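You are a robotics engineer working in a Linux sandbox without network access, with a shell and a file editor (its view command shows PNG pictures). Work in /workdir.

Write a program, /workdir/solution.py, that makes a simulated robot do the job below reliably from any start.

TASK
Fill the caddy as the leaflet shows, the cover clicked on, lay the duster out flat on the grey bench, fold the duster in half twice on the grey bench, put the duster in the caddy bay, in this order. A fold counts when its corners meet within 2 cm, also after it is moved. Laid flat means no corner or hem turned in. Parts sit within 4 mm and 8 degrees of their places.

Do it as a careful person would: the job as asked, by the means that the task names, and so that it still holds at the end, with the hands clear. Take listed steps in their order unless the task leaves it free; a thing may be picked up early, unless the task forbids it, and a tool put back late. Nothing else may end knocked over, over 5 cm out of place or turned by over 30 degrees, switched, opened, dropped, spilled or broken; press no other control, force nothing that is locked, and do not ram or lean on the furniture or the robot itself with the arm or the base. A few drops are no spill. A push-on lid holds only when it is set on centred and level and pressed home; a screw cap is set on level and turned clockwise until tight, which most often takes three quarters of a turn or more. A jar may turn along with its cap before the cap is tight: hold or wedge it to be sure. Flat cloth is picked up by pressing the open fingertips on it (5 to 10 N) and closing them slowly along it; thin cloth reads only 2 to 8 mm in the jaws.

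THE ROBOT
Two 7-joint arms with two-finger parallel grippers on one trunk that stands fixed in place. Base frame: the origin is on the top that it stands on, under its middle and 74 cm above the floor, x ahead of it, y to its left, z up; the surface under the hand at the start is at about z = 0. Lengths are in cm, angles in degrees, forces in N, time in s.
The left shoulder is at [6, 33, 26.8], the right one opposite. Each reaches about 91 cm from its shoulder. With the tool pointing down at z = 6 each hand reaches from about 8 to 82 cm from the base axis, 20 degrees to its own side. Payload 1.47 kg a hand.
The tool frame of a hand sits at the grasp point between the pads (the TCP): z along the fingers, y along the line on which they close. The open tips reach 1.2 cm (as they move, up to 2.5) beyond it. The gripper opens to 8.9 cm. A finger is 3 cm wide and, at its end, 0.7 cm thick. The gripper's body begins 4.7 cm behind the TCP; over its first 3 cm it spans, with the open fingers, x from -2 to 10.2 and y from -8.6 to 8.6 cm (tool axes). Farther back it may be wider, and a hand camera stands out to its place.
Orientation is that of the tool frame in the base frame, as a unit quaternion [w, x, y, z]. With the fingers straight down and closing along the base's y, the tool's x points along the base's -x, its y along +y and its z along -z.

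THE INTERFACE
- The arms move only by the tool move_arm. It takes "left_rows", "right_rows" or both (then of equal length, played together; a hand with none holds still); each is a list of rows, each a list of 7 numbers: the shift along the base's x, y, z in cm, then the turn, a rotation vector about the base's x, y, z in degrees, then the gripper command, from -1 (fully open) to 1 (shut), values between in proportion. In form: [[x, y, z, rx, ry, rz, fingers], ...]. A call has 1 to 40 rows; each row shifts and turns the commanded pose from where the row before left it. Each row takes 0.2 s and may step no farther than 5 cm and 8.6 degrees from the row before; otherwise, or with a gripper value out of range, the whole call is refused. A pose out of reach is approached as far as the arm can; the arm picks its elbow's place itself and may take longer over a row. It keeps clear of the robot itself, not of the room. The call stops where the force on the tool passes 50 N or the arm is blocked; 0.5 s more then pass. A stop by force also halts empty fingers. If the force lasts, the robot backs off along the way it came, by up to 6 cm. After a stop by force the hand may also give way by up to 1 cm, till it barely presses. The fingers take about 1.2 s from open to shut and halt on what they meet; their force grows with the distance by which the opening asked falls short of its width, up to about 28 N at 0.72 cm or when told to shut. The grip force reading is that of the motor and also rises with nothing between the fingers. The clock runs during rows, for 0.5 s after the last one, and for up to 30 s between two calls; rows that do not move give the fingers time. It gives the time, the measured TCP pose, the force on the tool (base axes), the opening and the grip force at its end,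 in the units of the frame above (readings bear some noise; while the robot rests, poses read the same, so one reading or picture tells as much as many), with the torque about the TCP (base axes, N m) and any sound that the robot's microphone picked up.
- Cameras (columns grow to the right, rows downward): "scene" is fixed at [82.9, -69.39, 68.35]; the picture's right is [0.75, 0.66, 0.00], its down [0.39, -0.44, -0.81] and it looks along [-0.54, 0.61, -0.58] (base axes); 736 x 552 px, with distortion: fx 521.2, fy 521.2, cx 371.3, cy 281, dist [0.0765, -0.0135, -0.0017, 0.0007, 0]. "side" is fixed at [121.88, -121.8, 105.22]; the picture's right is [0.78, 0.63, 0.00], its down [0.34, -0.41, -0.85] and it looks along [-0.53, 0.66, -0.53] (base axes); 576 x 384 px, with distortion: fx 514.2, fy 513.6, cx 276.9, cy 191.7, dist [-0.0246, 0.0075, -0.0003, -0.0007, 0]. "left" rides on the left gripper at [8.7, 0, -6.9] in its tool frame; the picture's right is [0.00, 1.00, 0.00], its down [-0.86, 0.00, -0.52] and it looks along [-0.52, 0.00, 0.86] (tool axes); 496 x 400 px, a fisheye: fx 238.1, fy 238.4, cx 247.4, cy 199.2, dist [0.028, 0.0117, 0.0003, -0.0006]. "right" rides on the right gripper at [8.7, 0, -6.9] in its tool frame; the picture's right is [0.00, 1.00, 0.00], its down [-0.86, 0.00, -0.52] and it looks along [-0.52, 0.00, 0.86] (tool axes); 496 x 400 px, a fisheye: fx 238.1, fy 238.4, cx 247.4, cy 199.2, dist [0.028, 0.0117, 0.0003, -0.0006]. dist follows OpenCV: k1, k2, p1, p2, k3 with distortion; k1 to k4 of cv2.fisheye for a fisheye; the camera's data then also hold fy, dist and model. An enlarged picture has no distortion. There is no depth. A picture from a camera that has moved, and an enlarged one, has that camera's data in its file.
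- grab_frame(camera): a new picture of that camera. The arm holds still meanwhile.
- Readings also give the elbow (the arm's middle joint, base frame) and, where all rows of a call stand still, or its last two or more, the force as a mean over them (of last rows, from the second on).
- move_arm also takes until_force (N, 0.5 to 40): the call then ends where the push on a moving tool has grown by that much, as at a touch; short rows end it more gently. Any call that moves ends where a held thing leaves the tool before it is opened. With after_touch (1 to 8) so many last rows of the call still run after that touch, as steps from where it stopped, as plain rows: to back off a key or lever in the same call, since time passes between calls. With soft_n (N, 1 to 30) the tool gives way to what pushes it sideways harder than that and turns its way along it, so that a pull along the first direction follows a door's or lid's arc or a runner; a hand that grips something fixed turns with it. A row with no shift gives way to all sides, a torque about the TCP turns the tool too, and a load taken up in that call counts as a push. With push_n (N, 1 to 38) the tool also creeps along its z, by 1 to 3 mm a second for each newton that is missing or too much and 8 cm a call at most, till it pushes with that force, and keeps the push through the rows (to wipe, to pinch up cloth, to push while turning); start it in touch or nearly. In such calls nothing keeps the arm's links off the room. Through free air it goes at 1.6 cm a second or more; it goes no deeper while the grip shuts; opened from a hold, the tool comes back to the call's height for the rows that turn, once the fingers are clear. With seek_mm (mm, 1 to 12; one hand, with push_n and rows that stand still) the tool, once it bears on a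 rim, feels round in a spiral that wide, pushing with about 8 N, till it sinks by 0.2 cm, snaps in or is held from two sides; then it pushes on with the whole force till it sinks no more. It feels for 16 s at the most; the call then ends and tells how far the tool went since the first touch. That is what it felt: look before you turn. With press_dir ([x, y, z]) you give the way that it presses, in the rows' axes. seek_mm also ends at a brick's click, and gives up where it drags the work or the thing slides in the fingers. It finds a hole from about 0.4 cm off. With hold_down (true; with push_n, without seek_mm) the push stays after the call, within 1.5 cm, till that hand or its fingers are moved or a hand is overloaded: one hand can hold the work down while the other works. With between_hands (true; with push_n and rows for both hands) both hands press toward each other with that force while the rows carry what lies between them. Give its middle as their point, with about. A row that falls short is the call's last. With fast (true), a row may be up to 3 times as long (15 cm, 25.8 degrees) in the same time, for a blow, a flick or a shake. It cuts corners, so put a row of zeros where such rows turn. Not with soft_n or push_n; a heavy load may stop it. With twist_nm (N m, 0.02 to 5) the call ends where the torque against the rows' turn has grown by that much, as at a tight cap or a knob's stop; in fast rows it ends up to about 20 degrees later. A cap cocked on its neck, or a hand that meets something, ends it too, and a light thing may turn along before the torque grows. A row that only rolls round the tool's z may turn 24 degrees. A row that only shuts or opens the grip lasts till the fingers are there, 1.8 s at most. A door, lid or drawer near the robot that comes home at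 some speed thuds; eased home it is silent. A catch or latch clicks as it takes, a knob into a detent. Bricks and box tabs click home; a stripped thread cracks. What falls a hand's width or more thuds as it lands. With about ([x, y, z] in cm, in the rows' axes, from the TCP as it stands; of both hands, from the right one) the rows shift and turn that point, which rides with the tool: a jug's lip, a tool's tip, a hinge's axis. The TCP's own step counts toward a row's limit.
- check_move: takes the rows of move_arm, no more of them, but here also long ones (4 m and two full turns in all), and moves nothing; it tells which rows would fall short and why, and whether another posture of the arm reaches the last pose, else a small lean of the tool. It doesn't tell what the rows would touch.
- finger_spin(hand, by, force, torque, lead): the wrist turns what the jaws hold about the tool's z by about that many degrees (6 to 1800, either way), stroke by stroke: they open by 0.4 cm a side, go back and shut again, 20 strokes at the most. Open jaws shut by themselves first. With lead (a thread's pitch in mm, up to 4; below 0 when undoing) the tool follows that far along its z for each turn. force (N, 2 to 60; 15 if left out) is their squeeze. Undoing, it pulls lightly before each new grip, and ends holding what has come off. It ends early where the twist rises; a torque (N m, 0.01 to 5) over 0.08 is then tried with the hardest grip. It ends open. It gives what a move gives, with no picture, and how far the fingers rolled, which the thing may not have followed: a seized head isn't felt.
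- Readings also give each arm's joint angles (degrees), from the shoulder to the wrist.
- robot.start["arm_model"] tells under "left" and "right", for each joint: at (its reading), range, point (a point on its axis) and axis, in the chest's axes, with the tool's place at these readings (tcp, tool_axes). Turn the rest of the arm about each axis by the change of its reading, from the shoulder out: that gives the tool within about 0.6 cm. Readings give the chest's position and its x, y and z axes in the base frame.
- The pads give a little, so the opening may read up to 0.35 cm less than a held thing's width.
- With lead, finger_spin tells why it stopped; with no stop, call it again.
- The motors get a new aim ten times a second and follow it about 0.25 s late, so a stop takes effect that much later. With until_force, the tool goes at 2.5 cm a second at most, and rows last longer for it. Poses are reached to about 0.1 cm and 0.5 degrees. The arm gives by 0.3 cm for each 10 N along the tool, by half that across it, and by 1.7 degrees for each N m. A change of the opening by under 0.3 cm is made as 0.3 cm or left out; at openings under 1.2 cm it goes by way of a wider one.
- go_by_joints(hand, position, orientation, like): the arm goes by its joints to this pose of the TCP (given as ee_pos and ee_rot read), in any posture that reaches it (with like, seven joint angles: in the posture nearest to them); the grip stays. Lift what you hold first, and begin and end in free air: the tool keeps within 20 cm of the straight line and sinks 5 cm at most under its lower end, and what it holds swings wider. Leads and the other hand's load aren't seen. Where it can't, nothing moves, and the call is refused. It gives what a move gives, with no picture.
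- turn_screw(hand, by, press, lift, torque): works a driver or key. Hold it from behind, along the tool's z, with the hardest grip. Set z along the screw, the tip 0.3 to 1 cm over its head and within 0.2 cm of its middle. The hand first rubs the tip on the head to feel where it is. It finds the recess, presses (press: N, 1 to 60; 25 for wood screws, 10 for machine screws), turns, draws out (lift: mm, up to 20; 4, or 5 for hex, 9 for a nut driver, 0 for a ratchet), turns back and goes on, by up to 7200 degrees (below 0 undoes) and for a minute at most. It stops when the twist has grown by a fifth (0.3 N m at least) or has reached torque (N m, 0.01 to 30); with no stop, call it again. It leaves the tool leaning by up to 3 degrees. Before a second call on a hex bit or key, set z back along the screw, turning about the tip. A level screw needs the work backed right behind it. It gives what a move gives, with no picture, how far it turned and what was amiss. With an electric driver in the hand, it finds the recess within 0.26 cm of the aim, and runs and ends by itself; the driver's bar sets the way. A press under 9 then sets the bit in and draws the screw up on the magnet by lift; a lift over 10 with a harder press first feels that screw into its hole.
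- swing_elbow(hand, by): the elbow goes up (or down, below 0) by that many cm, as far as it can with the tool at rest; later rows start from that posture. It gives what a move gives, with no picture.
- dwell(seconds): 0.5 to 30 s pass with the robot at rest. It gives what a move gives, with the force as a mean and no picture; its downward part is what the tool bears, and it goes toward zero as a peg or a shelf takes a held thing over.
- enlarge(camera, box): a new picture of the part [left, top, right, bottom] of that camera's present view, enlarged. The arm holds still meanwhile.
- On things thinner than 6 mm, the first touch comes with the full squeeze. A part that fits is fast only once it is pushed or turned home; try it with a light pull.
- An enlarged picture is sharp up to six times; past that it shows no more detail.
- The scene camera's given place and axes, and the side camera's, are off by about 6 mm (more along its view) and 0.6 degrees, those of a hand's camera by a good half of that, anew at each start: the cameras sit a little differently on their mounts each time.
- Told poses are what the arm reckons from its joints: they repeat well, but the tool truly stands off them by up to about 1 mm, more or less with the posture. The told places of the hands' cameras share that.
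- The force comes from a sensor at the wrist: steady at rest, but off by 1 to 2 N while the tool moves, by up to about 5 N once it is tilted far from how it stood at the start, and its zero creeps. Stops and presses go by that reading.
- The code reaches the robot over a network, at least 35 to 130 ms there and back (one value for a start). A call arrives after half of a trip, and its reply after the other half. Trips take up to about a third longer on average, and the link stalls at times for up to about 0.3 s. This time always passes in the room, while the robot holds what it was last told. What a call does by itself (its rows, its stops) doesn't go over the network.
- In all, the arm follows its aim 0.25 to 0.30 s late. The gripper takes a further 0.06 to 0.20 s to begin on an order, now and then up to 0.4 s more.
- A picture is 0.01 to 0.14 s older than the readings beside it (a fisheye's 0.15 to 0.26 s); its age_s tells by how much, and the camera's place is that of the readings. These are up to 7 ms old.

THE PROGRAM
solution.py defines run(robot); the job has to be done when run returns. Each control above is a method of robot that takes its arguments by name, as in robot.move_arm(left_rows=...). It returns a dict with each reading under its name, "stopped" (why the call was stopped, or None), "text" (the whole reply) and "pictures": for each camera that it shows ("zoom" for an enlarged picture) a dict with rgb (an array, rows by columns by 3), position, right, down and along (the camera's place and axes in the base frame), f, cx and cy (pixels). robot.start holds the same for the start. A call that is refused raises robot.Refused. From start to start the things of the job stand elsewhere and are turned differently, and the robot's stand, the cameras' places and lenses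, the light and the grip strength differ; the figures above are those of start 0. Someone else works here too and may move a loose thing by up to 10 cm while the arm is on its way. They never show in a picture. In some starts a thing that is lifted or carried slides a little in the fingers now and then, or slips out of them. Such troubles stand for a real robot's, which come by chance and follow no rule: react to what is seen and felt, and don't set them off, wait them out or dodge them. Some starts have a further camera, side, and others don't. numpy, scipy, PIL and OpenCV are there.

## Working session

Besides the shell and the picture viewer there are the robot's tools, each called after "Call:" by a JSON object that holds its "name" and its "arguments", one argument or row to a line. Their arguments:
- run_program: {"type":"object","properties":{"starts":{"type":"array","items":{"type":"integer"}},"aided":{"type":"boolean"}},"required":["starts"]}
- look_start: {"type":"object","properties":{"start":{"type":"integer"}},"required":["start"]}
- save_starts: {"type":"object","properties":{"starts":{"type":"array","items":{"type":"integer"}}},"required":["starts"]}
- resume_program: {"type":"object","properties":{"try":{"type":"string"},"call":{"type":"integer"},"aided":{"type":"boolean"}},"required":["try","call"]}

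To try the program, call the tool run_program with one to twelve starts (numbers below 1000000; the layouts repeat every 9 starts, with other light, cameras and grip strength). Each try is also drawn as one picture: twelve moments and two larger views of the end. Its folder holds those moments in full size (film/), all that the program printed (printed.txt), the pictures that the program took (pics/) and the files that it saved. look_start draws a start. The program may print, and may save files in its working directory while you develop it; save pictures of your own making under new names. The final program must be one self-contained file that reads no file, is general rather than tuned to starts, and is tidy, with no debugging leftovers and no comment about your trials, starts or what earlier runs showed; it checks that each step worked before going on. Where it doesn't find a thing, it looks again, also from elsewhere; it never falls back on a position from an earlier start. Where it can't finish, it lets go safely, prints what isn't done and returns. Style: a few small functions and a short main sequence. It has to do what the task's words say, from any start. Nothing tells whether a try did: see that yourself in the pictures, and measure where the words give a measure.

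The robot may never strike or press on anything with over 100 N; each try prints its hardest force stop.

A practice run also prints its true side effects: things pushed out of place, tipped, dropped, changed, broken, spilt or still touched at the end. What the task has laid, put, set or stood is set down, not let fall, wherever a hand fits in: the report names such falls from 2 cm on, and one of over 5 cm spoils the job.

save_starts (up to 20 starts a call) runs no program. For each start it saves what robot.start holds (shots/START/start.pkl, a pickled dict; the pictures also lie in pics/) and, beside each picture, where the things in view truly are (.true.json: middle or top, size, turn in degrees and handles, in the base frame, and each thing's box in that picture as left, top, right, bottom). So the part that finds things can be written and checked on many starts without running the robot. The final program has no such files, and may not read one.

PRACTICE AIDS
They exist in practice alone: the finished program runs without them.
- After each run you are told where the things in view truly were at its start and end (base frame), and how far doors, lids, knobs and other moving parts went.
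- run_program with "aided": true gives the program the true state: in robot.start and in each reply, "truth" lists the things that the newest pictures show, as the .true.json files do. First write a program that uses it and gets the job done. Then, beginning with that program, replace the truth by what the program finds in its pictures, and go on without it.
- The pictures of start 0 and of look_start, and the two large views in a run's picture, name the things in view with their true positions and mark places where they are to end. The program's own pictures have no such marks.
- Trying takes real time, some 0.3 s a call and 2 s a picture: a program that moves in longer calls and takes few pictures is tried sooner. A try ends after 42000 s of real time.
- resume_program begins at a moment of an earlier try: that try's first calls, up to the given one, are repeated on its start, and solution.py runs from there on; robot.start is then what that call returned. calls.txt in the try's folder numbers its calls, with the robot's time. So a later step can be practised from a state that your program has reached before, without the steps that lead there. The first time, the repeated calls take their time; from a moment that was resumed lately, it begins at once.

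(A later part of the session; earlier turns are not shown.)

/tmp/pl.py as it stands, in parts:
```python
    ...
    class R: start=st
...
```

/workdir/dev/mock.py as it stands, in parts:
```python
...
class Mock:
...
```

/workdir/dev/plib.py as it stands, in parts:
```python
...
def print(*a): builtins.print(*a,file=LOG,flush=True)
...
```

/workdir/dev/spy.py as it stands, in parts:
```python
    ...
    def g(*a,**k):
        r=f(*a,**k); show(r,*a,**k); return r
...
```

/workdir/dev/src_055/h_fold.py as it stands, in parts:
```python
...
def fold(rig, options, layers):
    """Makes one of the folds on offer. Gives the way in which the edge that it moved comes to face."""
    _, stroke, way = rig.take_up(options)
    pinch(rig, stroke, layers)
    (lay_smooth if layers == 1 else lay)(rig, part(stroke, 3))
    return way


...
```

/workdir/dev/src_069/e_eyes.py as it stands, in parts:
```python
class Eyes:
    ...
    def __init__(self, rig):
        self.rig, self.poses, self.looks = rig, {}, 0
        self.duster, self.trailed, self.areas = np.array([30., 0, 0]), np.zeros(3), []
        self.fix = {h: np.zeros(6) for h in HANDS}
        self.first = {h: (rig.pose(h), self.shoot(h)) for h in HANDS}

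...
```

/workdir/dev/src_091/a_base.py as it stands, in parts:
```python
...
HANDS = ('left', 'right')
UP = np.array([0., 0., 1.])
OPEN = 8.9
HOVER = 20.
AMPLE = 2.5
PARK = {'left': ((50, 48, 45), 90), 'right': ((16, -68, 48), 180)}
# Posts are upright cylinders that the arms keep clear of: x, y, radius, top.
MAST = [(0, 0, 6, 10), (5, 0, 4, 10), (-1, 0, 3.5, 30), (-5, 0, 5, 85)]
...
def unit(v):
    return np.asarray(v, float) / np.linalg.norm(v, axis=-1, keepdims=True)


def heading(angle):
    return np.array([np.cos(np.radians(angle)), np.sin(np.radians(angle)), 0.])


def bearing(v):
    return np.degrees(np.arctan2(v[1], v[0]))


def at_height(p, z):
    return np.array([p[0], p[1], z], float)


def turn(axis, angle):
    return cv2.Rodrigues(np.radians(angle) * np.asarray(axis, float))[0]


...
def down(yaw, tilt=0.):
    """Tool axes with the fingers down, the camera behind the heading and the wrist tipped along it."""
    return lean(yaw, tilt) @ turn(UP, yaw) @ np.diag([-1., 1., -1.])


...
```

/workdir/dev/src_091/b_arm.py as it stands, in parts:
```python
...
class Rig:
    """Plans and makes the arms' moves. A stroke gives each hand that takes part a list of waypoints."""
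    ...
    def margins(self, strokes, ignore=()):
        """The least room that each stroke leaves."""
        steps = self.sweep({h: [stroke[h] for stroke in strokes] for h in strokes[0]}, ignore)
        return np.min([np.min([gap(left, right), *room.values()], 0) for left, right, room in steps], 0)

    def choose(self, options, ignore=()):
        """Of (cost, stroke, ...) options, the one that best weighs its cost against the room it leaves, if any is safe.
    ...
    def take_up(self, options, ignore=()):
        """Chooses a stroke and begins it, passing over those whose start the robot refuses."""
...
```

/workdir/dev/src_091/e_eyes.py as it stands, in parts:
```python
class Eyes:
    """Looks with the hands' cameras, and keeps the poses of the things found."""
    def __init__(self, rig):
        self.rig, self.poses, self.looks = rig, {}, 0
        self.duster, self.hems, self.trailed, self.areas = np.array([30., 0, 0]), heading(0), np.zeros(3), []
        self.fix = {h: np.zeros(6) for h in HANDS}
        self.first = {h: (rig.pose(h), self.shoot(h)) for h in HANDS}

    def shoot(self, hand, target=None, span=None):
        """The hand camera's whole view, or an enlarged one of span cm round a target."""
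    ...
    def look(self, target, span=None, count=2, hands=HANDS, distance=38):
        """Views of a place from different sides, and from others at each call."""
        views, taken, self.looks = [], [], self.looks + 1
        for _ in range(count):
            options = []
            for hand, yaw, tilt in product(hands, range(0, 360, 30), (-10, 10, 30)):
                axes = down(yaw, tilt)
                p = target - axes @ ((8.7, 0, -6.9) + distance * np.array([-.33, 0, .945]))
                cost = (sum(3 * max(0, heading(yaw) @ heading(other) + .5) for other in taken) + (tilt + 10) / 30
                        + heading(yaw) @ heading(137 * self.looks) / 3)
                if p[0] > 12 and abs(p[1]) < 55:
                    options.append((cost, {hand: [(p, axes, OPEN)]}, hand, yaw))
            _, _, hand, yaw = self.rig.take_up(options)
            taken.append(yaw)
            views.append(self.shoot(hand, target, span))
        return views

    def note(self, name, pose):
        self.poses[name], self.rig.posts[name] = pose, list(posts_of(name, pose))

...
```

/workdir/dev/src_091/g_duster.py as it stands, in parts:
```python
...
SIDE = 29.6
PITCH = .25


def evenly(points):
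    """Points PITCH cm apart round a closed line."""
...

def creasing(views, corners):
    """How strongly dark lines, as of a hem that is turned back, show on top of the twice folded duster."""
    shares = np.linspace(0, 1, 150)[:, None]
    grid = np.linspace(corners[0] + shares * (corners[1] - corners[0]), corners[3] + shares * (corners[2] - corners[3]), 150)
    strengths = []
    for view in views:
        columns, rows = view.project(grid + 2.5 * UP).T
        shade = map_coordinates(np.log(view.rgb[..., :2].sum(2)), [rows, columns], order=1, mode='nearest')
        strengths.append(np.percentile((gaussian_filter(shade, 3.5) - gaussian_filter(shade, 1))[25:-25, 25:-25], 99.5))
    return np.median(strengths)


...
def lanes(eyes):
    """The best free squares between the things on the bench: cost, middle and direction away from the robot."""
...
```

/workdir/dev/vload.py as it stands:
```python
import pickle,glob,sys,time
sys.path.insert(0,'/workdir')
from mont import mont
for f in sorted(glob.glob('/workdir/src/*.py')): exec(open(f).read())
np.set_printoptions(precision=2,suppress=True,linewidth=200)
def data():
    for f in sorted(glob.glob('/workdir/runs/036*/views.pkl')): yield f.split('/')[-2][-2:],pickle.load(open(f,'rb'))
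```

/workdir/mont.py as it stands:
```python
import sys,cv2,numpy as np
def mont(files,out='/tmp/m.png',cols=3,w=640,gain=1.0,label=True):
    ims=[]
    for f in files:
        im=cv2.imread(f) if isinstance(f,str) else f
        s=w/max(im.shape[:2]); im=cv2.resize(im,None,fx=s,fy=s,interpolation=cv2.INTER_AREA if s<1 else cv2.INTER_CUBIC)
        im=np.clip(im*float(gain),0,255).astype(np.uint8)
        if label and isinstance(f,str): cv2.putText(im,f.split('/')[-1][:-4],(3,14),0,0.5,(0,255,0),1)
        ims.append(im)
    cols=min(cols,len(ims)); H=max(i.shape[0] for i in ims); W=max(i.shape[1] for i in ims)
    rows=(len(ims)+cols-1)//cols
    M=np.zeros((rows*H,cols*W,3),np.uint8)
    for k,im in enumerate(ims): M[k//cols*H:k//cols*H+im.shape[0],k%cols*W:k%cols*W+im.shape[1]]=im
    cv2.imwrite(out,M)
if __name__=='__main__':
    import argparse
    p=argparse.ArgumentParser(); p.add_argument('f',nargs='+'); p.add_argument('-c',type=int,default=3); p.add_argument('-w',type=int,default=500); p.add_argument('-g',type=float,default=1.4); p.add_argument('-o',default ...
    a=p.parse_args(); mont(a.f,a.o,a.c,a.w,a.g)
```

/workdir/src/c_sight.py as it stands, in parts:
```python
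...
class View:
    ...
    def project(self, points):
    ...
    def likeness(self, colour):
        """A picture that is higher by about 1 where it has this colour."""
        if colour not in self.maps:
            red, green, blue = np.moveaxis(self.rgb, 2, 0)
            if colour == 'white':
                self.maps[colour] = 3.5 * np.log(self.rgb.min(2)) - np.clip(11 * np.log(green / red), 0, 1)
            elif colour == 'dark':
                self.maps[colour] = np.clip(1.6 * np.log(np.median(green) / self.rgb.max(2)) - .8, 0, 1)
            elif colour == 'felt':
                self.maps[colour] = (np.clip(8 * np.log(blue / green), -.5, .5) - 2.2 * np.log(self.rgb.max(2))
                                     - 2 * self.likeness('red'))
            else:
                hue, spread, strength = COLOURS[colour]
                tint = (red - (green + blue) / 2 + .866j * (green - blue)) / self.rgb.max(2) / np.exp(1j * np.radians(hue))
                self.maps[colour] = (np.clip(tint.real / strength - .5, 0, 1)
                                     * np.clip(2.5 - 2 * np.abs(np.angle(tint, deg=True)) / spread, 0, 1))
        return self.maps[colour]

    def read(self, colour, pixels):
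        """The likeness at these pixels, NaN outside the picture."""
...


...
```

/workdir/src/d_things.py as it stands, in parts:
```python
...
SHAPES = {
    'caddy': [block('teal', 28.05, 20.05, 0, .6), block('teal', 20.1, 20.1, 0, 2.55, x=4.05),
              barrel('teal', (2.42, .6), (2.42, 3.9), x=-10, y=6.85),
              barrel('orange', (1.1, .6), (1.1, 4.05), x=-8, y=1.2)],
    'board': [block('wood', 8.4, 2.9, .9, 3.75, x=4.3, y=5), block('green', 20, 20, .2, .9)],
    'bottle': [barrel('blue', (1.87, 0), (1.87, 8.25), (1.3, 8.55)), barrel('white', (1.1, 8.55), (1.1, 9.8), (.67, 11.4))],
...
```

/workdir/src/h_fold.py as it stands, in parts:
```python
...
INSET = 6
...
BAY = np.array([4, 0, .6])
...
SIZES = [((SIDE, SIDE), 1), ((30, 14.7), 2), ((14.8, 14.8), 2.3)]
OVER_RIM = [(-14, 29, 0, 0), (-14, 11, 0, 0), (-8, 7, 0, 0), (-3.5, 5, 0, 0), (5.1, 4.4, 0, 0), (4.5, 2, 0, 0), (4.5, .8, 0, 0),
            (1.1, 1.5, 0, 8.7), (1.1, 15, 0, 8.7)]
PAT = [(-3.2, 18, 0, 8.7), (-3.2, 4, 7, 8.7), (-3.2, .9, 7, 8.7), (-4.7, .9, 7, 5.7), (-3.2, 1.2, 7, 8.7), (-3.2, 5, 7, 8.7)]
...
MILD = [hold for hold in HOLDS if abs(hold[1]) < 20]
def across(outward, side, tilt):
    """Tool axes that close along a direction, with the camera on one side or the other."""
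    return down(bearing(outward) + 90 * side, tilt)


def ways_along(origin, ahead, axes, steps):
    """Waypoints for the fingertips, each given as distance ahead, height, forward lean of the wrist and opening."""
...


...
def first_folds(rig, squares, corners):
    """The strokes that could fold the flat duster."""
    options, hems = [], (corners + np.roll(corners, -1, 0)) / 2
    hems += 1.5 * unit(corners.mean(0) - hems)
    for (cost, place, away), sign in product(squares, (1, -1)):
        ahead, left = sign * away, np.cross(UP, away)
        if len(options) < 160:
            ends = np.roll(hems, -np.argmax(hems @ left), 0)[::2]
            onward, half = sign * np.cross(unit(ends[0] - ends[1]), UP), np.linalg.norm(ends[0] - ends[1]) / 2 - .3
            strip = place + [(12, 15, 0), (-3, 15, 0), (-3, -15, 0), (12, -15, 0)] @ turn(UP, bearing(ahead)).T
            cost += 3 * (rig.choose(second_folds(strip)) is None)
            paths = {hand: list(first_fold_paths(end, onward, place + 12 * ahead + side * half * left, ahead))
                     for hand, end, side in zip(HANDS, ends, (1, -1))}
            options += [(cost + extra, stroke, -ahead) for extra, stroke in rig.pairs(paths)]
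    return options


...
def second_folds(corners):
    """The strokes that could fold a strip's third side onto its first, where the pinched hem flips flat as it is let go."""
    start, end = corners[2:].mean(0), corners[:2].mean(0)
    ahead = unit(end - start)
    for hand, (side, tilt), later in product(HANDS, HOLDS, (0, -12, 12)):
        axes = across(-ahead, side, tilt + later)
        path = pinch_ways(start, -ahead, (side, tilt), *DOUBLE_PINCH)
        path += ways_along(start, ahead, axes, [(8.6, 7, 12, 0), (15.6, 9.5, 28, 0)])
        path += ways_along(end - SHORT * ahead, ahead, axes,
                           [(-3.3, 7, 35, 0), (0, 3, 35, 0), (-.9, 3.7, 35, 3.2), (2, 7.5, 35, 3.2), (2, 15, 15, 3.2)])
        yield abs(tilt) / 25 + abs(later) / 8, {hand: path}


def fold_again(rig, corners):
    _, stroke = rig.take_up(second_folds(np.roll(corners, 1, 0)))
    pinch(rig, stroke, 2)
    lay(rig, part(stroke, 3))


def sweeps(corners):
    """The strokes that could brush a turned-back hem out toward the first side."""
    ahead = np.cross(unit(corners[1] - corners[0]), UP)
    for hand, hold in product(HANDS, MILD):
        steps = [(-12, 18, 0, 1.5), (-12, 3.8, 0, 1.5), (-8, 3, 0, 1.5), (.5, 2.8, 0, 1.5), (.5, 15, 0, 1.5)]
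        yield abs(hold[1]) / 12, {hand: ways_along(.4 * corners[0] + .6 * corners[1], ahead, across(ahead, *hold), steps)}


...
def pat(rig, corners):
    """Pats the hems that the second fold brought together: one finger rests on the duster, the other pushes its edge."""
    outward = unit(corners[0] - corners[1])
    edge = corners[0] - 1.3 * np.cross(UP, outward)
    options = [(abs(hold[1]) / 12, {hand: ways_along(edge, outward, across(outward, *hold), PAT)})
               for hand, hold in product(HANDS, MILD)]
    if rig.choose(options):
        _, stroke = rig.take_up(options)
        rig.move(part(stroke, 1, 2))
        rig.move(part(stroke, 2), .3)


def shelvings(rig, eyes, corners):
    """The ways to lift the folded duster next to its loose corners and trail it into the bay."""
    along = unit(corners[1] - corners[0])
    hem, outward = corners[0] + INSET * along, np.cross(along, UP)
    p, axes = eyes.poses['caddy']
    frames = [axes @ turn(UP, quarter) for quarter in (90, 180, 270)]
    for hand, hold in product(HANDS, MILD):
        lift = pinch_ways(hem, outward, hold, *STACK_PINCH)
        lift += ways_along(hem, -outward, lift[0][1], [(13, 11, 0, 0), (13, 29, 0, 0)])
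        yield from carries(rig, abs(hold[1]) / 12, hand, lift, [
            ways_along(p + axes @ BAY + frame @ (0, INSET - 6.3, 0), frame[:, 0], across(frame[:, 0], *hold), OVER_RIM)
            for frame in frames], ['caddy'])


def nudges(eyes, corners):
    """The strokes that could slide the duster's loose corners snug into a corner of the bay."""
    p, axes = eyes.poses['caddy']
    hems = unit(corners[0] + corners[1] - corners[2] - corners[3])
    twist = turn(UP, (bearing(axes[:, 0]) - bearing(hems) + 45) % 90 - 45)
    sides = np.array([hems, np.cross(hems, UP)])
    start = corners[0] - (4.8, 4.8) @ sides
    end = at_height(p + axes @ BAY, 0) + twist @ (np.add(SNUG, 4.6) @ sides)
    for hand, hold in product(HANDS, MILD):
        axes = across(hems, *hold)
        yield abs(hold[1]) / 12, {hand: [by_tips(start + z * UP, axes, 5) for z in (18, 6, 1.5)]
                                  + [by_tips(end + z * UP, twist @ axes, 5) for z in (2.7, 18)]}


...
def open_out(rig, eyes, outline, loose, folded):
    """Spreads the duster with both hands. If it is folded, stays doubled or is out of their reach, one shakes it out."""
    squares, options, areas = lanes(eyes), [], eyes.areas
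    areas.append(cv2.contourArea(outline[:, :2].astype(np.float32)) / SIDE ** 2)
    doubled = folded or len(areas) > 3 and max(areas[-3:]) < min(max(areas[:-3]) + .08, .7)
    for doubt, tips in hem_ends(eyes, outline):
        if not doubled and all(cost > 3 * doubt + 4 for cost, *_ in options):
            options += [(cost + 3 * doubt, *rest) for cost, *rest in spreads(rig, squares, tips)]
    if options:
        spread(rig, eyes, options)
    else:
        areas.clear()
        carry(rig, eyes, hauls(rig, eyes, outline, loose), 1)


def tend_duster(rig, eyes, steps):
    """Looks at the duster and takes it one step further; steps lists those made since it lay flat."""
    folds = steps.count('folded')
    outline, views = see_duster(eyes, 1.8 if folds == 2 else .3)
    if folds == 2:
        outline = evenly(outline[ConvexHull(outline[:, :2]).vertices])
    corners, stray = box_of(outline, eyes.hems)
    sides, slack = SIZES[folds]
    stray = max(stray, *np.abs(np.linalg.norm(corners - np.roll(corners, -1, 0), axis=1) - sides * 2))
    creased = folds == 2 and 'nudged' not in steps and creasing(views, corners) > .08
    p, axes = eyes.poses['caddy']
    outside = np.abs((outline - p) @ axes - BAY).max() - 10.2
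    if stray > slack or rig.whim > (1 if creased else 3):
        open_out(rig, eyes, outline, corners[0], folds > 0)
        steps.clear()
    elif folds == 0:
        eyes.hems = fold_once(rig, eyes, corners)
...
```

View /tmp/m.png

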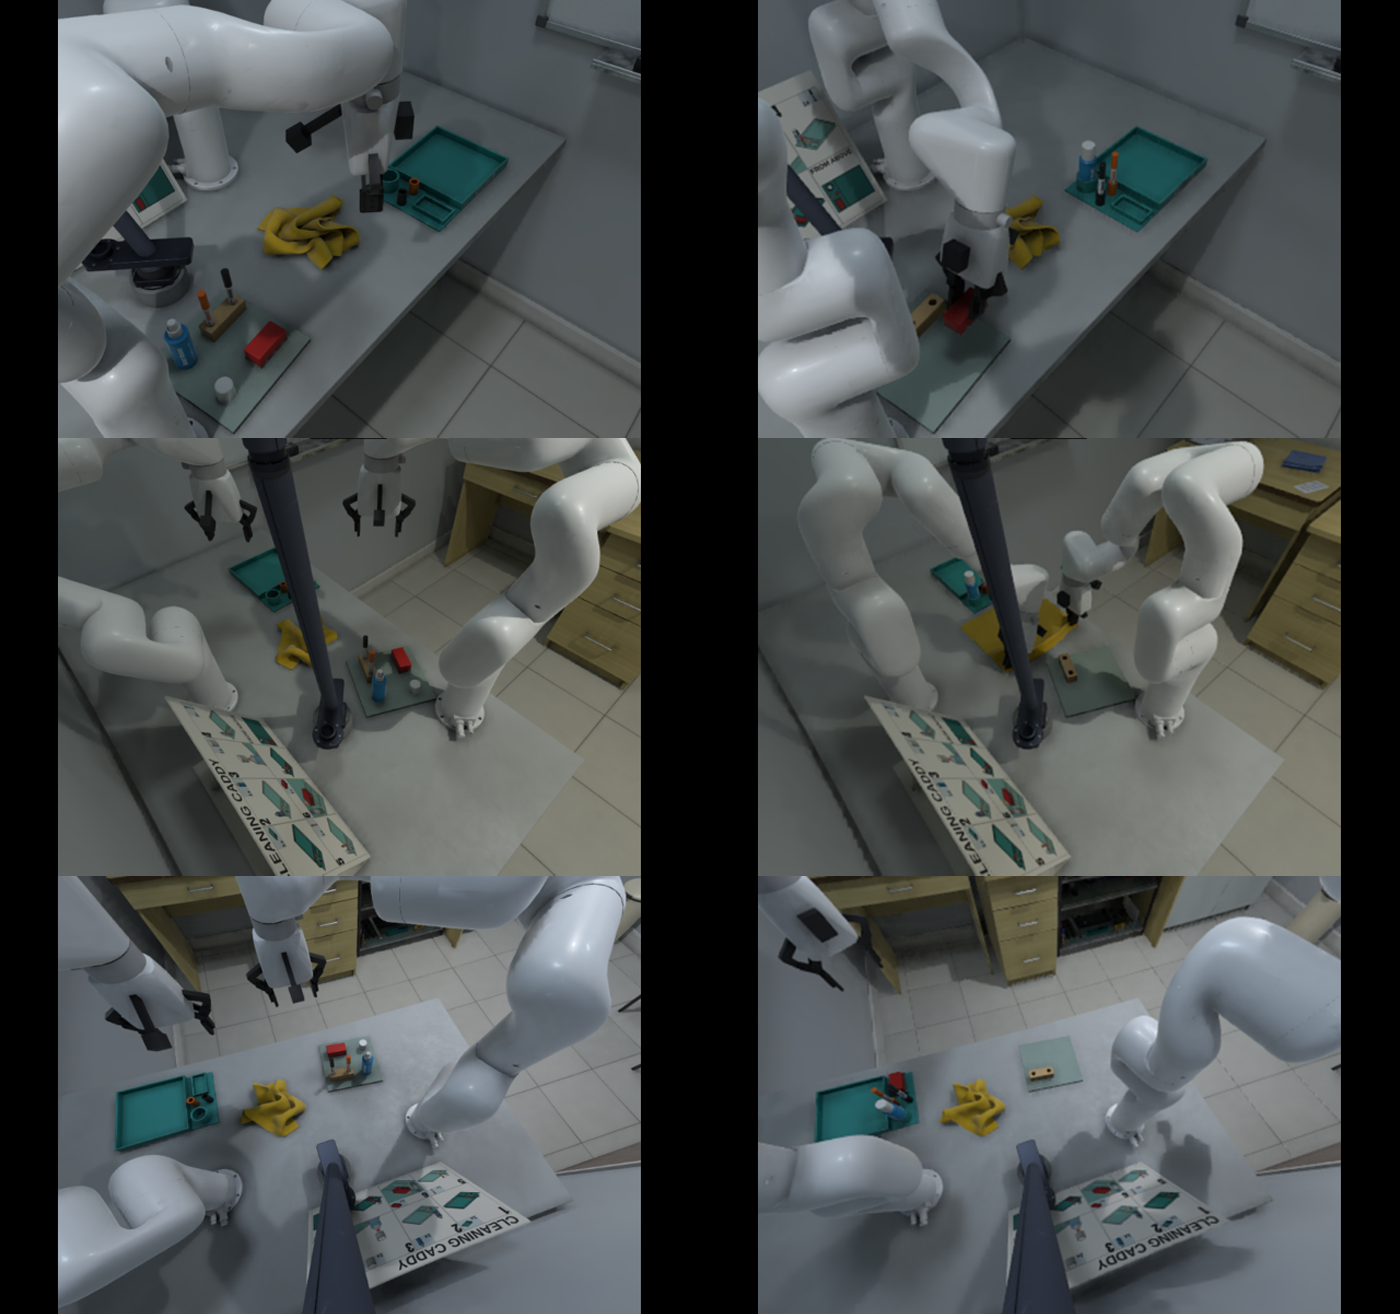

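```bash
cd /workdir && cp -r src dev/src_099 && cat > dev/lw.py <<'EOF'
exec(open('/workdir/dev/vload.py').read())
out={}
for d in sorted(glob.glob('/workdir/runs/092*')+glob.glob('/workdir/runs/099*')):
  D=pickle.load(open(d+'/views.pkl','rb')); r=[]
  for P in ([v['poses'] for v in D if 'bottle' in v['poses']][0],D[-1]['poses']):
    (p,axes),(q,t)=P['caddy'],P['board']; r.append(((p-q-SHAPES['board'][1].points@t.T)@axes[:,0]).min()-14)
  print(d[-3:],int(d[-3:])%9,np.array(r),p,'%.0f'%bearing(axes[:,0]),q,'%.0f'%bearing(t[:,0]))
  out[int(d[-3:])]=D[-1]['poses']
pickle.dump(out,open('/workdir/dev/poses.pkl','wb'))
EOF
python3 dev/lw.py; cat dev/mock.py; ls shots | head -30
```

```text
213 6 [38.38 38.36] [37.59 34.94  0.01] 90 [ 36.98 -28.6   -0.  ] 83
214 7 [36.52 35.94] [37.53 34.52 -0.01] 90 [ 35.39 -28.14  -0.  ] 109
215 8 [36.91 37.84] [37.2  45.71 -0.  ] 88 [ 35.41 -16.87  -0.  ] 83
216 0 [38.13 37.87] [37.71 34.86 -0.  ] 89 [ 36.35 -29.99  -0.  ] 110
217 1 [34.29 34.43] [37.71 35.16  0.  ] 90 [ 34.83 -24.47  -0.  ] 98
218 2 [36.65 36.41] [59.21 25.93 -0.  ] 42 [ 13.94 -16.27  -0.  ] 52
219 3 [32.36 31.48] [57.88 25.7  -0.01] 44 [ 15.24 -14.65  -0.  ] 19
220 4 [41.19 41.04] [37.6  34.77  0.  ] 89 [ 35.79 -30.8    0.  ] 86
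221 5 [38.96 39.1 ] [37.55 35.16  0.01] 90 [ 37.61 -28.97  -0.  ] 84
222 6 [38.44 38.72] [37.67 35.35  0.  ] 90 [ 36.99 -28.62   0.  ] 83
223 7 [36.42 36.39] [38.1  35.03  0.  ] 88 [ 35.27 -28.11   0.  ] 108
224 8 [36.94 36.85] [37.66 44.88 -0.  ] 90 [ 35.53 -16.89  -0.  ] 84
225 0 [38.15 37.61] [37.6  34.55  0.01] 89 [ 36.26 -30.03  -0.  ] 111
226 1 [34.27 34.27] [37.74 35.04  0.01] 90 [ 34.81 -24.47  -0.  ] 98
227 2 [36.58 36.76] [58.49 26.79 -0.  ] 45 [ 13.86 -16.11   0.  ] 52
228 3 [32.27 32.78] [58.69 27.05 -0.01] 46 [ 15.21 -14.61  -0.  ] 19
229 4 [41.21 41.18] [37.4  34.93 -0.01] 90 [ 35.8  -30.82  -0.  ] 86
230 5 [38.99 38.65] [37.65 34.62 -0.  ] 90 [ 37.52 -29.    -0.  ] 84
231 6 [38.43 38.64] [37.61 34.91  0.  ] 88 [ 36.92 -28.62  -0.  ] 83
233 8 [36.79 36.83] [37.44 45.05  0.  ] 90 [ 35.29 -16.8   -0.  ] 83
236 2 [36.55 36.81] [58.97 26.1  -0.  ] 46 [ 13.68 -16.05  -0.  ] 52
237 3 [32.36 32.59] [58.76 26.68 -0.  ] 45 [ 15.36 -14.67  -0.  ] 19
245 2 [36.56 36.19] [58.42 25.97 -0.  ] 44 [ 13.79 -16.22  -0.  ] 52
246 3 [32.21 31.46] [57.77 25.92 -0.01] 44 [ 15.21 -14.6    0.  ] 19
# kinematic stand-in for the robot: checks row limits, never touches anything
exec(open('/workdir/dev/c3.py').read())
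import copy
class Mock:
    class Refused(Exception): pass
    def __init__(s,start,hold=.45,show=False): s.start=start; s.now={k:copy.copy(v) for k,v in start.items() if k!='pictures'}; s.hold=hold; s.show=show
    def move_arm(s,**k):
        for h in HANDS:
            R=np.array(k.get(h+'_rows',[]))
            if not len(R): continue
            assert len(R)<=40 and np.isfinite(R).all() and np.linalg.norm(R[:,:3],axis=1).max()<=5 and np.linalg.norm(R[:,3:6],axis=1).max()<=8.6
            A=Rotation.from_quat(np.roll(s.now[h+'_ee_rot'],-1))
            for r in R: A=Rotation.from_rotvec(r[3:6],degrees=True)*A
            s.now[h+'_ee_pos']=list(s.now[h+'_ee_pos']+R[:,:3].sum(0)); s.now[h+'_ee_rot']=list(np.roll(A.as_quat(),1))
            s.now[h+'_grip_width']=max((1-R[-1,6])/2*OPEN,s.hold)
            if s.show and 'push_n' in k and h=='left': print('   ',k['push_n'],R[:,:3].sum(0),((1-R[:,6])/2*OPEN).round(1))
        return dict(s.now,stopped=None,text='')
    def go_by_joints(s,hand,position,orientation,like):
        s.now.update({hand+'_ee_pos':position,hand+'_ee_rot':orientation,hand+'_joint angles':like}); return dict(s.now,stopped=None,text='')
0
1
10
11
12
13
14
15
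16
17
2
3
4
5
6
7
8
9
```

```bash
cd /workdir && python3 - <<'EOF'
import re
def sub(f,a,b):
    s=open(f).read(); assert s.count(a)==1,(f,a,s.count(a)); open(f,'w').write(s.replace(a,b))
# shade map
sub('src/c_sight.py',"""            elif colour == 'dark':""","""            elif colour == 'light':
                self.maps[colour] = np.log(red + green)
            elif colour == 'dark':""")
sub('src/a_base.py',"AMPLE = 2.5\n","AMPLE = 2.5\nCAMERA = np.array([8.7, 0, -6.9])\n")
sub('src/e_eyes.py',"p = target - axes @ ((8.7, 0, -6.9) + distance","p = target - axes @ (CAMERA + distance")
sub('src/e_eyes.py',"""    def note(self, name, pose):""","""    def peer(self, target, way):
        \"\"\"A close view of a place from one direction.\"\"\"
        options = [(abs(tilt - 15) / 15, {hand: [(target + 32 * way - down(yaw, tilt) @ CAMERA, down(yaw, tilt), OPEN)]}, hand)
                   for hand, yaw, tilt in product(HANDS, range(0, 360, 30), (0, 15))]
        return self.shoot(self.rig.take_up(options)[2], target, 16)

    def note(self, name, pose):""")
sub('src/e_eyes.py',"""        self.duster, self.hems, self.trailed, self.areas = np.array([30., 0, 0]), heading(0), np.zeros(3), []
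""","""        self.duster, self.trailed, self.areas = np.array([30., 0, 0]), np.zeros(3), []
        self.hems, self.order = heading(0), ORDERS[0]
""")
sub('src/g_duster.py',"PITCH = .25\n","PITCH = .25\n# A quadrangle's corners are counted one way round or the other, so that the duster's loose corners come first.\nORDERS = [0, 1, 2, 3], [1, 0, 3, 2]\n")
sub('src/g_duster.py',"""        columns, rows = view.project(grid + 2.5 * UP).T
        shade = map_coordinates(np.log(view.rgb[..., :2].sum(2)), [rows, columns], order=1, mode='nearest')
""","""        shade = view.read('light', view.project(grid + 2.5 * UP))
""")
sub('src/g_duster.py',"""    return np.median(strengths)
""","""    return np.nanmedian(strengths)


def ledge(eyes, corners, level):
    \"\"\"Looks how far the top layer stops short of the last side, next to the first corner.\"\"\"
    along, outward = unit(corners[3] - corners[0]), unit(corners[0] - corners[1])
    place = corners[0] + 2.5 * along + level * UP
    view = eyes.peer(place, UP + outward / 7)
    pixels = view.project(place + np.arange(-1.2, 1.2, .03)[:, None, None] * along + np.arange(-4, 2, .03)[:, None] * outward)
    yellow = view.read('yellow', pixels)
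    slope = np.abs(gaussian_filter(view.read('light', pixels), (6, 1), order=(0, 1)))
    past_hem = np.cumsum(slope > 4.5 * np.median(slope), 1) > 0
    return .03 * np.median((past_hem * yellow).sum(1))
""")
sub('src/g_duster.py',"""def creasing(views""","""def normal(corners):
    \"\"\"Up if the corners run counter-clockwise, else down.\"\"\"
    return unit(np.cross(corners[1] - corners[0], corners[2] - corners[1]))


def facing(corners):
    \"\"\"The direction that the first side faces.\"\"\"
    return np.cross(unit(corners[1] - corners[0]), normal(corners))


def creasing(views""")
f='src/h_fold.py'
sub(f,"""            cost += 3 * (rig.choose(second_folds(strip)) is None)
""","""            cost += sum(2 for order in ORDERS if not rig.choose(second_folds(strip[order])))
""")
sub(f,"[(12, 15, 0), (-3, 15, 0), (-3, -15, 0), (12, -15, 0)]","[(-3, 15, 0), (-3, -15, 0), (12, -15, 0), (12, 15, 0)]")
sub(f,"""fold a strip's third side onto its first, where the pinched hem flips flat as it is let go.\"\"\"
    start, end = corners[2:].mean(0), corners[:2].mean(0)""","""fold a strip's second side onto its last, where the pinched hem flips flat as it is let go.\"\"\"
    start, end = corners[1:3].mean(0), corners[::3].mean(0)""")
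sub(f,"""def fold_again(rig, corners):
    _, stroke = rig.take_up(second_folds(np.roll(corners, 1, 0)))
    pinch""","""def fold_again(rig, eyes, corners):
    \"\"\"Folds the strip, best by the end where its lower layer sticks out: that one has the longer way round the fold.\"\"\"
    ledges = [ledge(eyes, corners[order], .8) for order in ORDERS]
    _, stroke, eyes.order = rig.take_up((cost + 20 * width, stroke, order) for width, order in zip(ledges, ORDERS)
                                        for cost, stroke in second_folds(corners[order]))
    pinch""")
sub(f,"ahead = np.cross(unit(corners[1] - corners[0]), UP)\n","ahead = facing(corners)\n")
sub(f,"edge = corners[0] - 1.3 * np.cross(UP, outward)","edge = corners[0] - 1.3 * facing(corners)")
sub(f,"""    along = unit(corners[1] - corners[0])
    hem, outward = corners[0] + INSET * along, np.cross(along, UP)
    p, axes = eyes.poses['caddy']
    frames = [axes @ turn(UP, quarter) for quarter in (90, 180, 270)]
""","""    hem, outward = corners[0] + INSET * unit(corners[1] - corners[0]), facing(corners)
    p, axes = eyes.poses['caddy']
""")
sub(f,"""            ways_along(p + axes @ BAY + frame @ (0, INSET - 6.3, 0), frame[:, 0], across(frame[:, 0], *hold), OVER_RIM)
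            for frame in frames], ['caddy'])""","""            ways_along(p + axes @ BAY + .3 * np.cross(ahead, normal(corners)), ahead, across(ahead, *hold), OVER_RIM)
            for ahead in (axes[:, 1], -axes[:, 0], -axes[:, 1])], ['caddy'])""")
sub(f,"np.cross(hems, UP)])","np.cross(hems, normal(corners))])")
sub(f,"    doubled = folded or len(areas) > 3 and","    doubled = folded or rig.whim % 4 == 3 or len(areas) > 3 and")
sub(f,"""    sides, slack = SIZES[folds]
""","""    corners = corners[eyes.order if folds == 2 else ORDERS[0]]
    sides, slack = SIZES[folds]
""")
sub(f,"fold_again(rig, corners)","fold_again(rig, eyes, corners)")
EOF
cat dev/c3.py; cat > dev/fz.py <<'EOF'
exec(open('/workdir/dev/mock.py').read())
PO=pickle.load(open('/workdir/dev/poses.pkl','rb'))
class E: pass
for s in eval(sys.argv[1]):
 for slide in (0,3):
  rig=Rig(Mock(pickle.load(open('/workdir/shots/%d/start.pkl'%(s%9),'rb')))); eyes=E(); eyes.rig=rig; eyes.poses={}
  X=PO[s]['caddy'][1][:,0]
  for n,(p,a) in PO[s].items(): Eyes.note(eyes,n,(p+slide*X*(n!='board'),a))
  L=lanes(eyes); c,pl,aw=L[0]; p,axes=eyes.poses['caddy']
  flat=pl+np.array([(1,-1,0),(1,1,0),(-1,1,0),(-1,-1,0)])*SIDE/2@turn(UP,bearing(aw)).T
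  print(s%9,'slide',slide,'lane %.2f'%c,pl[:2],'%.0f'%bearing(aw),'room %.1f'%(((p-flat)@X).min()-14))
  o=rig.choose(first_folds(rig,L,flat)); way=o[2]; sp=np.mean([o[1][h][-4][0]+2.4*o[1][h][-4][1][:,2] for h in HANDS],0)*(1,1,0)
  strip=sp+np.array([(-15,15,0),(-15,-15,0),(0,-15,0),(0,15,0)])@turn(UP,bearing(-way)).T
  for order in ORDERS:
    c=strip[order]; f=rig.choose(second_folds(c)); q=np.array([c[0],(c[0]+c[1])/2,(c[2]+c[3])/2,c[3]])
    sh=list(shelvings(rig,eyes,q)); g=rig.choose(sh) or rig.choose(sh,['caddy'])
    out=unit(q[0]-q[1]); pt=rig.choose([(0,{hand:ways_along(q[0]-1.3*facing(q),out,across(out,*hold),PAT)}) for hand,hold in product(HANDS,MILD)])
    r=''
    if g:
      h,=g[1]; R=g[2][h][0][1]@g[1][h][0][1].T; q2=at_height(p+axes@BAY,0)+(q-q.mean(0))@R.T; n=rig.choose(nudges(eyes,q2),['caddy'])
      r='carry %s %.1f hems %.0f loose %s nudge %s'%(h,g[0],bearing(R@way@axes),((q2[0]-p)@axes-BAY)[:2].round(),n and '%.1f'%rig.margins([n[1]],['caddy'])[0])
    print('    F1 %.1f hems %.0f'%(o[0],bearing(way)),'F2',f and '%.1f %s %.1f'%(f[0],*f[1],rig.margins([f[1]])[0]),'pat',bool(pt),r,flush=True)
EOF
(python3 dev/fz.py '216,217,218,219,220' > /tmp/a.txt 2>&1 & python3 dev/fz.py '221,222,223,224' > /tmp/b.txt 2>&1; wait); cat /tmp/a.txt /tmp/b.txt
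```

```text
__name__='x'
exec(open('/workdir/dev/pl.py').read())
def why(rig,stroke,ignore=()):
    # per-constraint least margin and the waypoint where it binds
    out={}
    def put(k,v,i):
        v=float(np.min(v))
        if k not in out or v<out[k][0]: out[k]=(v,i)
    q={h:rig.posture(h,p[0]) for h,p in stroke.items()}
    balls={h:rig.arms[h].balls(rig.posture(h,rig.rest[h]),OPEN) for h in HANDS if h not in stroke}
    for k in range(len(next(iter(stroke.values())))):
        legs={h:tuple((w[0][None],w[1][None],w[2]) for w in (p[max(k-1,0)],p[k])) for h,p in stroke.items()}
        count=max(steps_needed(*l,5,20) for l in legs.values())
        for share in np.arange(1,count+1)/count:
            for h,leg in legs.items():
                a=rig.arms[h]; p,A,w=between(*leg,share); q[h],miss=a.reach(q[h],p,A); balls[h]=c,r=a.balls(q[h],w); Q=q[h]
                tcp,_,pts,_=a.forward(Q); o,e=(tcp-a.shoulder)[:,:2],(pts[:,3]-a.shoulder)[:,:2]
                sl=np.minimum(Q-a.range[:,0],a.range[:,1]-Q)[0]
                put(h[0]+'j%d'%(sl.argmin()+1),(sl.min()-5)/4,k); put(h[0]+'str',(Q[:,3]-38)/8,k); put(h[0]+'wr',(abs(Q[:,5])-8)/4,k)
                put(h[0]+'beh',(13.5-np.max([e@heading(np.copysign(y,a.shoulder[1]))[:2] for y in (130,155,180)]))/2,k); put(h[0]+'elz',(pts[:,3,2]-30)/2,k)
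                put(h[0]+'miss',np.where(miss>.3,-miss,9),k); put(h[0]+'own',gap((c[:,:15],r[:15]),(c[:,-6:],r[-6:])),k)
                for n,g in {**rig.posts,'mast':MAST}.items():
                    if n not in ignore and g: put(h[0]+n[:4],post_gap(balls[h],g)-.3,k)
                put(h[0]+'low',2*((c[...,2]-r)[:,4:-3].min(1)-1),k)
            put('arms',gap(balls['left'],balls['right']),k)
    return ' '.join('%s %.1f@%d'%(k,*v) for k,v in sorted(out.items(),key=lambda x:x[1])[:3])
def best(rig,opts,ignore=()):
    opts=list(opts); R=np.zeros(len(opts))
    if not opts: return None,'NONE'
    for kind in {str(list(o[1])) for o in opts}:
        I=[i for i,o in enumerate(opts) if str(list(o[1]))==kind]; R[I]=rig.margins([opts[i][1] for i in I],ignore)
    k=np.argmax(np.where(R>0,np.minimum(R,AMPLE)-[o[0] for o in opts]+50,R)); o=opts[k]
    return o,'%s c%.1f r%.1f'%(''.join(h[0] for h in o[1]),o[0],R[k])+(' (%s)'%why(rig,o[1],ignore) if -2.5<R[k]<1 else '')
def filled(s):
    rig,eyes,T=setup(s)
    for m in PARTS: eyes.note(m,seat(eyes,m))
    return rig,eyes,T
def square(c,n,a,b):
    e=np.cross(UP,n); return np.array([c+n*a/2-e*b/2,c+n*a/2+e*b/2,c-n*a/2+e*b/2,c-n*a/2-e*b/2])
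0 slide 0 lane 1.47 [36.  0.] -1 room 6.1
    F1 4.7 hems -174 F2 1.0 left 1.2 pat True carry left 0.5 hems 180 loose [-7.  8.] nudge 0.9
    F1 4.7 hems -174 F2 1.0 right 2.9 pat True carry left 0.5 hems 90 loose [-7.  8.] nudge 0.2
0 slide 3 lane 1.34 [35.  1.] 6 room 6.3
    F1 4.4 hems -174 F2 1.0 left 2.9 pat True carry left 0.4 hems 90 loose [8. 8.] nudge 2.2
    F1 4.4 hems -174 F2 0.0 right 3.6 pat True carry left 0.5 hems 90 loose [-7.  8.] nudge 0.8
1 slide 0 lane 2.37 [33.  2.] 8 room 2.5
    F1 3.2 hems -180 F2 1.0 left 1.9 pat False carry left 0.5 hems -180 loose [-8.  8.] nudge 1.0
    F1 3.2 hems -180 F2 0.5 right 2.8 pat True carry left 0.4 hems 90 loose [-8.  8.] nudge 0.1
1 slide 3 lane 2.08 [33.  2.] 8 room 5.5
    F1 2.9 hems -180 F2 0.5 left 2.2 pat True carry left 0.5 hems -180 loose [-8.  8.] nudge 1.0
    F1 2.9 hems -180 F2 0.0 left 3.1 pat True carry left 0.5 hems 90 loose [-8.  8.] nudge 0.7
2 slide 0 lane 1.10 [34.  6.] -55 room 1.5
    F1 3.7 hems 125 F2 0.5 left 2.5 pat True carry left 1.2 hems -90 loose [-7. -7.] nudge 3.5
    F1 3.7 hems 125 F2 0.0 left 3.9 pat True carry left 1.0 hems -90 loose [ 8. -7.] nudge 4.2
2 slide 3 lane 0.58 [36.  8.] -55 room 1.6
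    F1 3.7 hems 132 F2 0.5 left 0.9 pat False carry left 1.2 hems -90 loose [-7. -7.] nudge 3.5
    F1 3.7 hems 132 F2 0.0 left 2.0 pat True carry left 1.0 hems -90 loose [ 8. -7.] nudge 3.2
3 slide 0 lane 2.23 [35.  7.] -46 room 0.7
    F1 6.3 hems 134 F2 1.0 left 0.6 pat False carry left 2.1 hems -90 loose [-8. -7.] nudge 2.9
    F1 6.3 hems 134 F2 0.0 left 0.6 pat True carry left 1.0 hems -90 loose [ 7. -7.] nudge 3.5
3 slide 3 lane 0.84 [35.  7.] -54 room 1.9
    F1 3.5 hems 134 F2 1.0 left 0.9 pat False carry left 1.2 hems -90 loose [-8. -7.] nudge 2.9
    F1 3.5 hems 134 F2 0.0 left 1.6 pat True carry left 1.0 hems -90 loose [ 7. -7.] nudge 3.5
4 slide 0 lane 1.84 [35.  0.] -1 room 6.0
    F1 2.8 hems 179 F2 0.5 left 2.5 pat True carry left 0.5 hems 180 loose [-8.  7.] nudge 1.0
    F1 2.8 hems 179 F2 0.0 right 3.5 pat True carry left 0.4 hems 90 loose [-8.  7.] nudge 0.0
4 slide 3 lane 1.84 [35.  0.] -1 room 9.0
    F1 2.8 hems 179 F2 0.0 left 2.3 pat True carry left 0.4 hems 90 loose [7. 7.] nudge 2.1
    F1 2.8 hems 179 F2 0.0 right 4.7 pat True carry left 0.5 hems 90 loose [-8.  7.] nudge 0.6
5 slide 0 lane 1.59 [36.  0.] 0 room 6.4
    F1 3.6 hems -180 F2 0.5 left 2.6 pat True carry left 0.5 hems -180 loose [-8.  8.] nudge 0.9
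    F1 3.6 hems -180 F2 0.0 right 3.8 pat True carry left 0.4 hems 90 loose [-8.  8.] nudge 0.1
5 slide 3 lane 1.48 [32.  2.] 23 room 2.8
    F1 4.7 hems -172 F2 1.0 left 1.9 pat True carry left 0.5 hems -180 loose [-8.  8.] nudge 0.9
    F1 4.7 hems -172 F2 0.0 right 2.7 pat True carry left 0.5 hems 90 loose [-8.  8.] nudge 0.7
6 slide 0 lane 1.62 [36.  0.] 0 room 6.5
    F1 4.8 hems 173 F2 0.5 left 3.0 pat True carry left 0.4 hems 90 loose [7. 8.] nudge 2.8
    F1 4.8 hems 173 F2 0.0 left 2.0 pat True carry left 0.5 hems 90 loose [-8.  8.] nudge 0.1
6 slide 3 lane 1.62 [36.  0.] 0 room 9.5
    F1 4.8 hems 173 F2 0.0 left 2.5 pat True carry left 0.4 hems 90 loose [7. 8.] nudge 2.1
    F1 4.8 hems 173 F2 0.0 left 2.0 pat True carry left 0.5 hems 90 loose [-8.  8.] nudge 0.7
7 slide 0 lane 1.50 [36.  1.] -2 room 5.3
    F1 4.9 hems -174 F2 1.0 left 1.6 pat True carry left 0.5 hems 180 loose [-8.  7.] nudge 1.0
    F1 4.9 hems -174 F2 0.5 right 2.0 pat True carry left 0.5 hems 90 loose [-8.  7.] nudge 0.4
7 slide 3 lane 1.43 [36.  1.] -2 room 8.3
    F1 4.6 hems -174 F2 1.0 left 3.3 pat True carry left 0.4 hems 90 loose [7. 7.] nudge 2.4
    F1 4.6 hems -174 F2 0.0 right 3.9 pat True carry left 0.5 hems 90 loose [-8.  7.] nudge 1.0
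8 slide 0 lane 3.44 [35. 10.] -0 room 6.1
    F1 5.8 hems 172 F2 0.5 left 3.4 pat True carry left 0.3 hems 90 loose [7. 8.] nudge 4.0
    F1 5.8 hems 172 F2 0.0 left 2.8 pat True carry left 0.5 hems 90 loose [-8.  8.] nudge 2.6
8 slide 3 lane 3.44 [35. 10.] -0 room 9.1
    F1 5.8 hems 172 F2 0.0 left 3.1 pat True carry left 0.4 hems 90 loose [7. 8.] nudge 4.5
    F1 5.8 hems 172 F2 0.0 left 2.8 pat True carry left 0.5 hems 90 loose [-8.  8.] nudge 3.5
```

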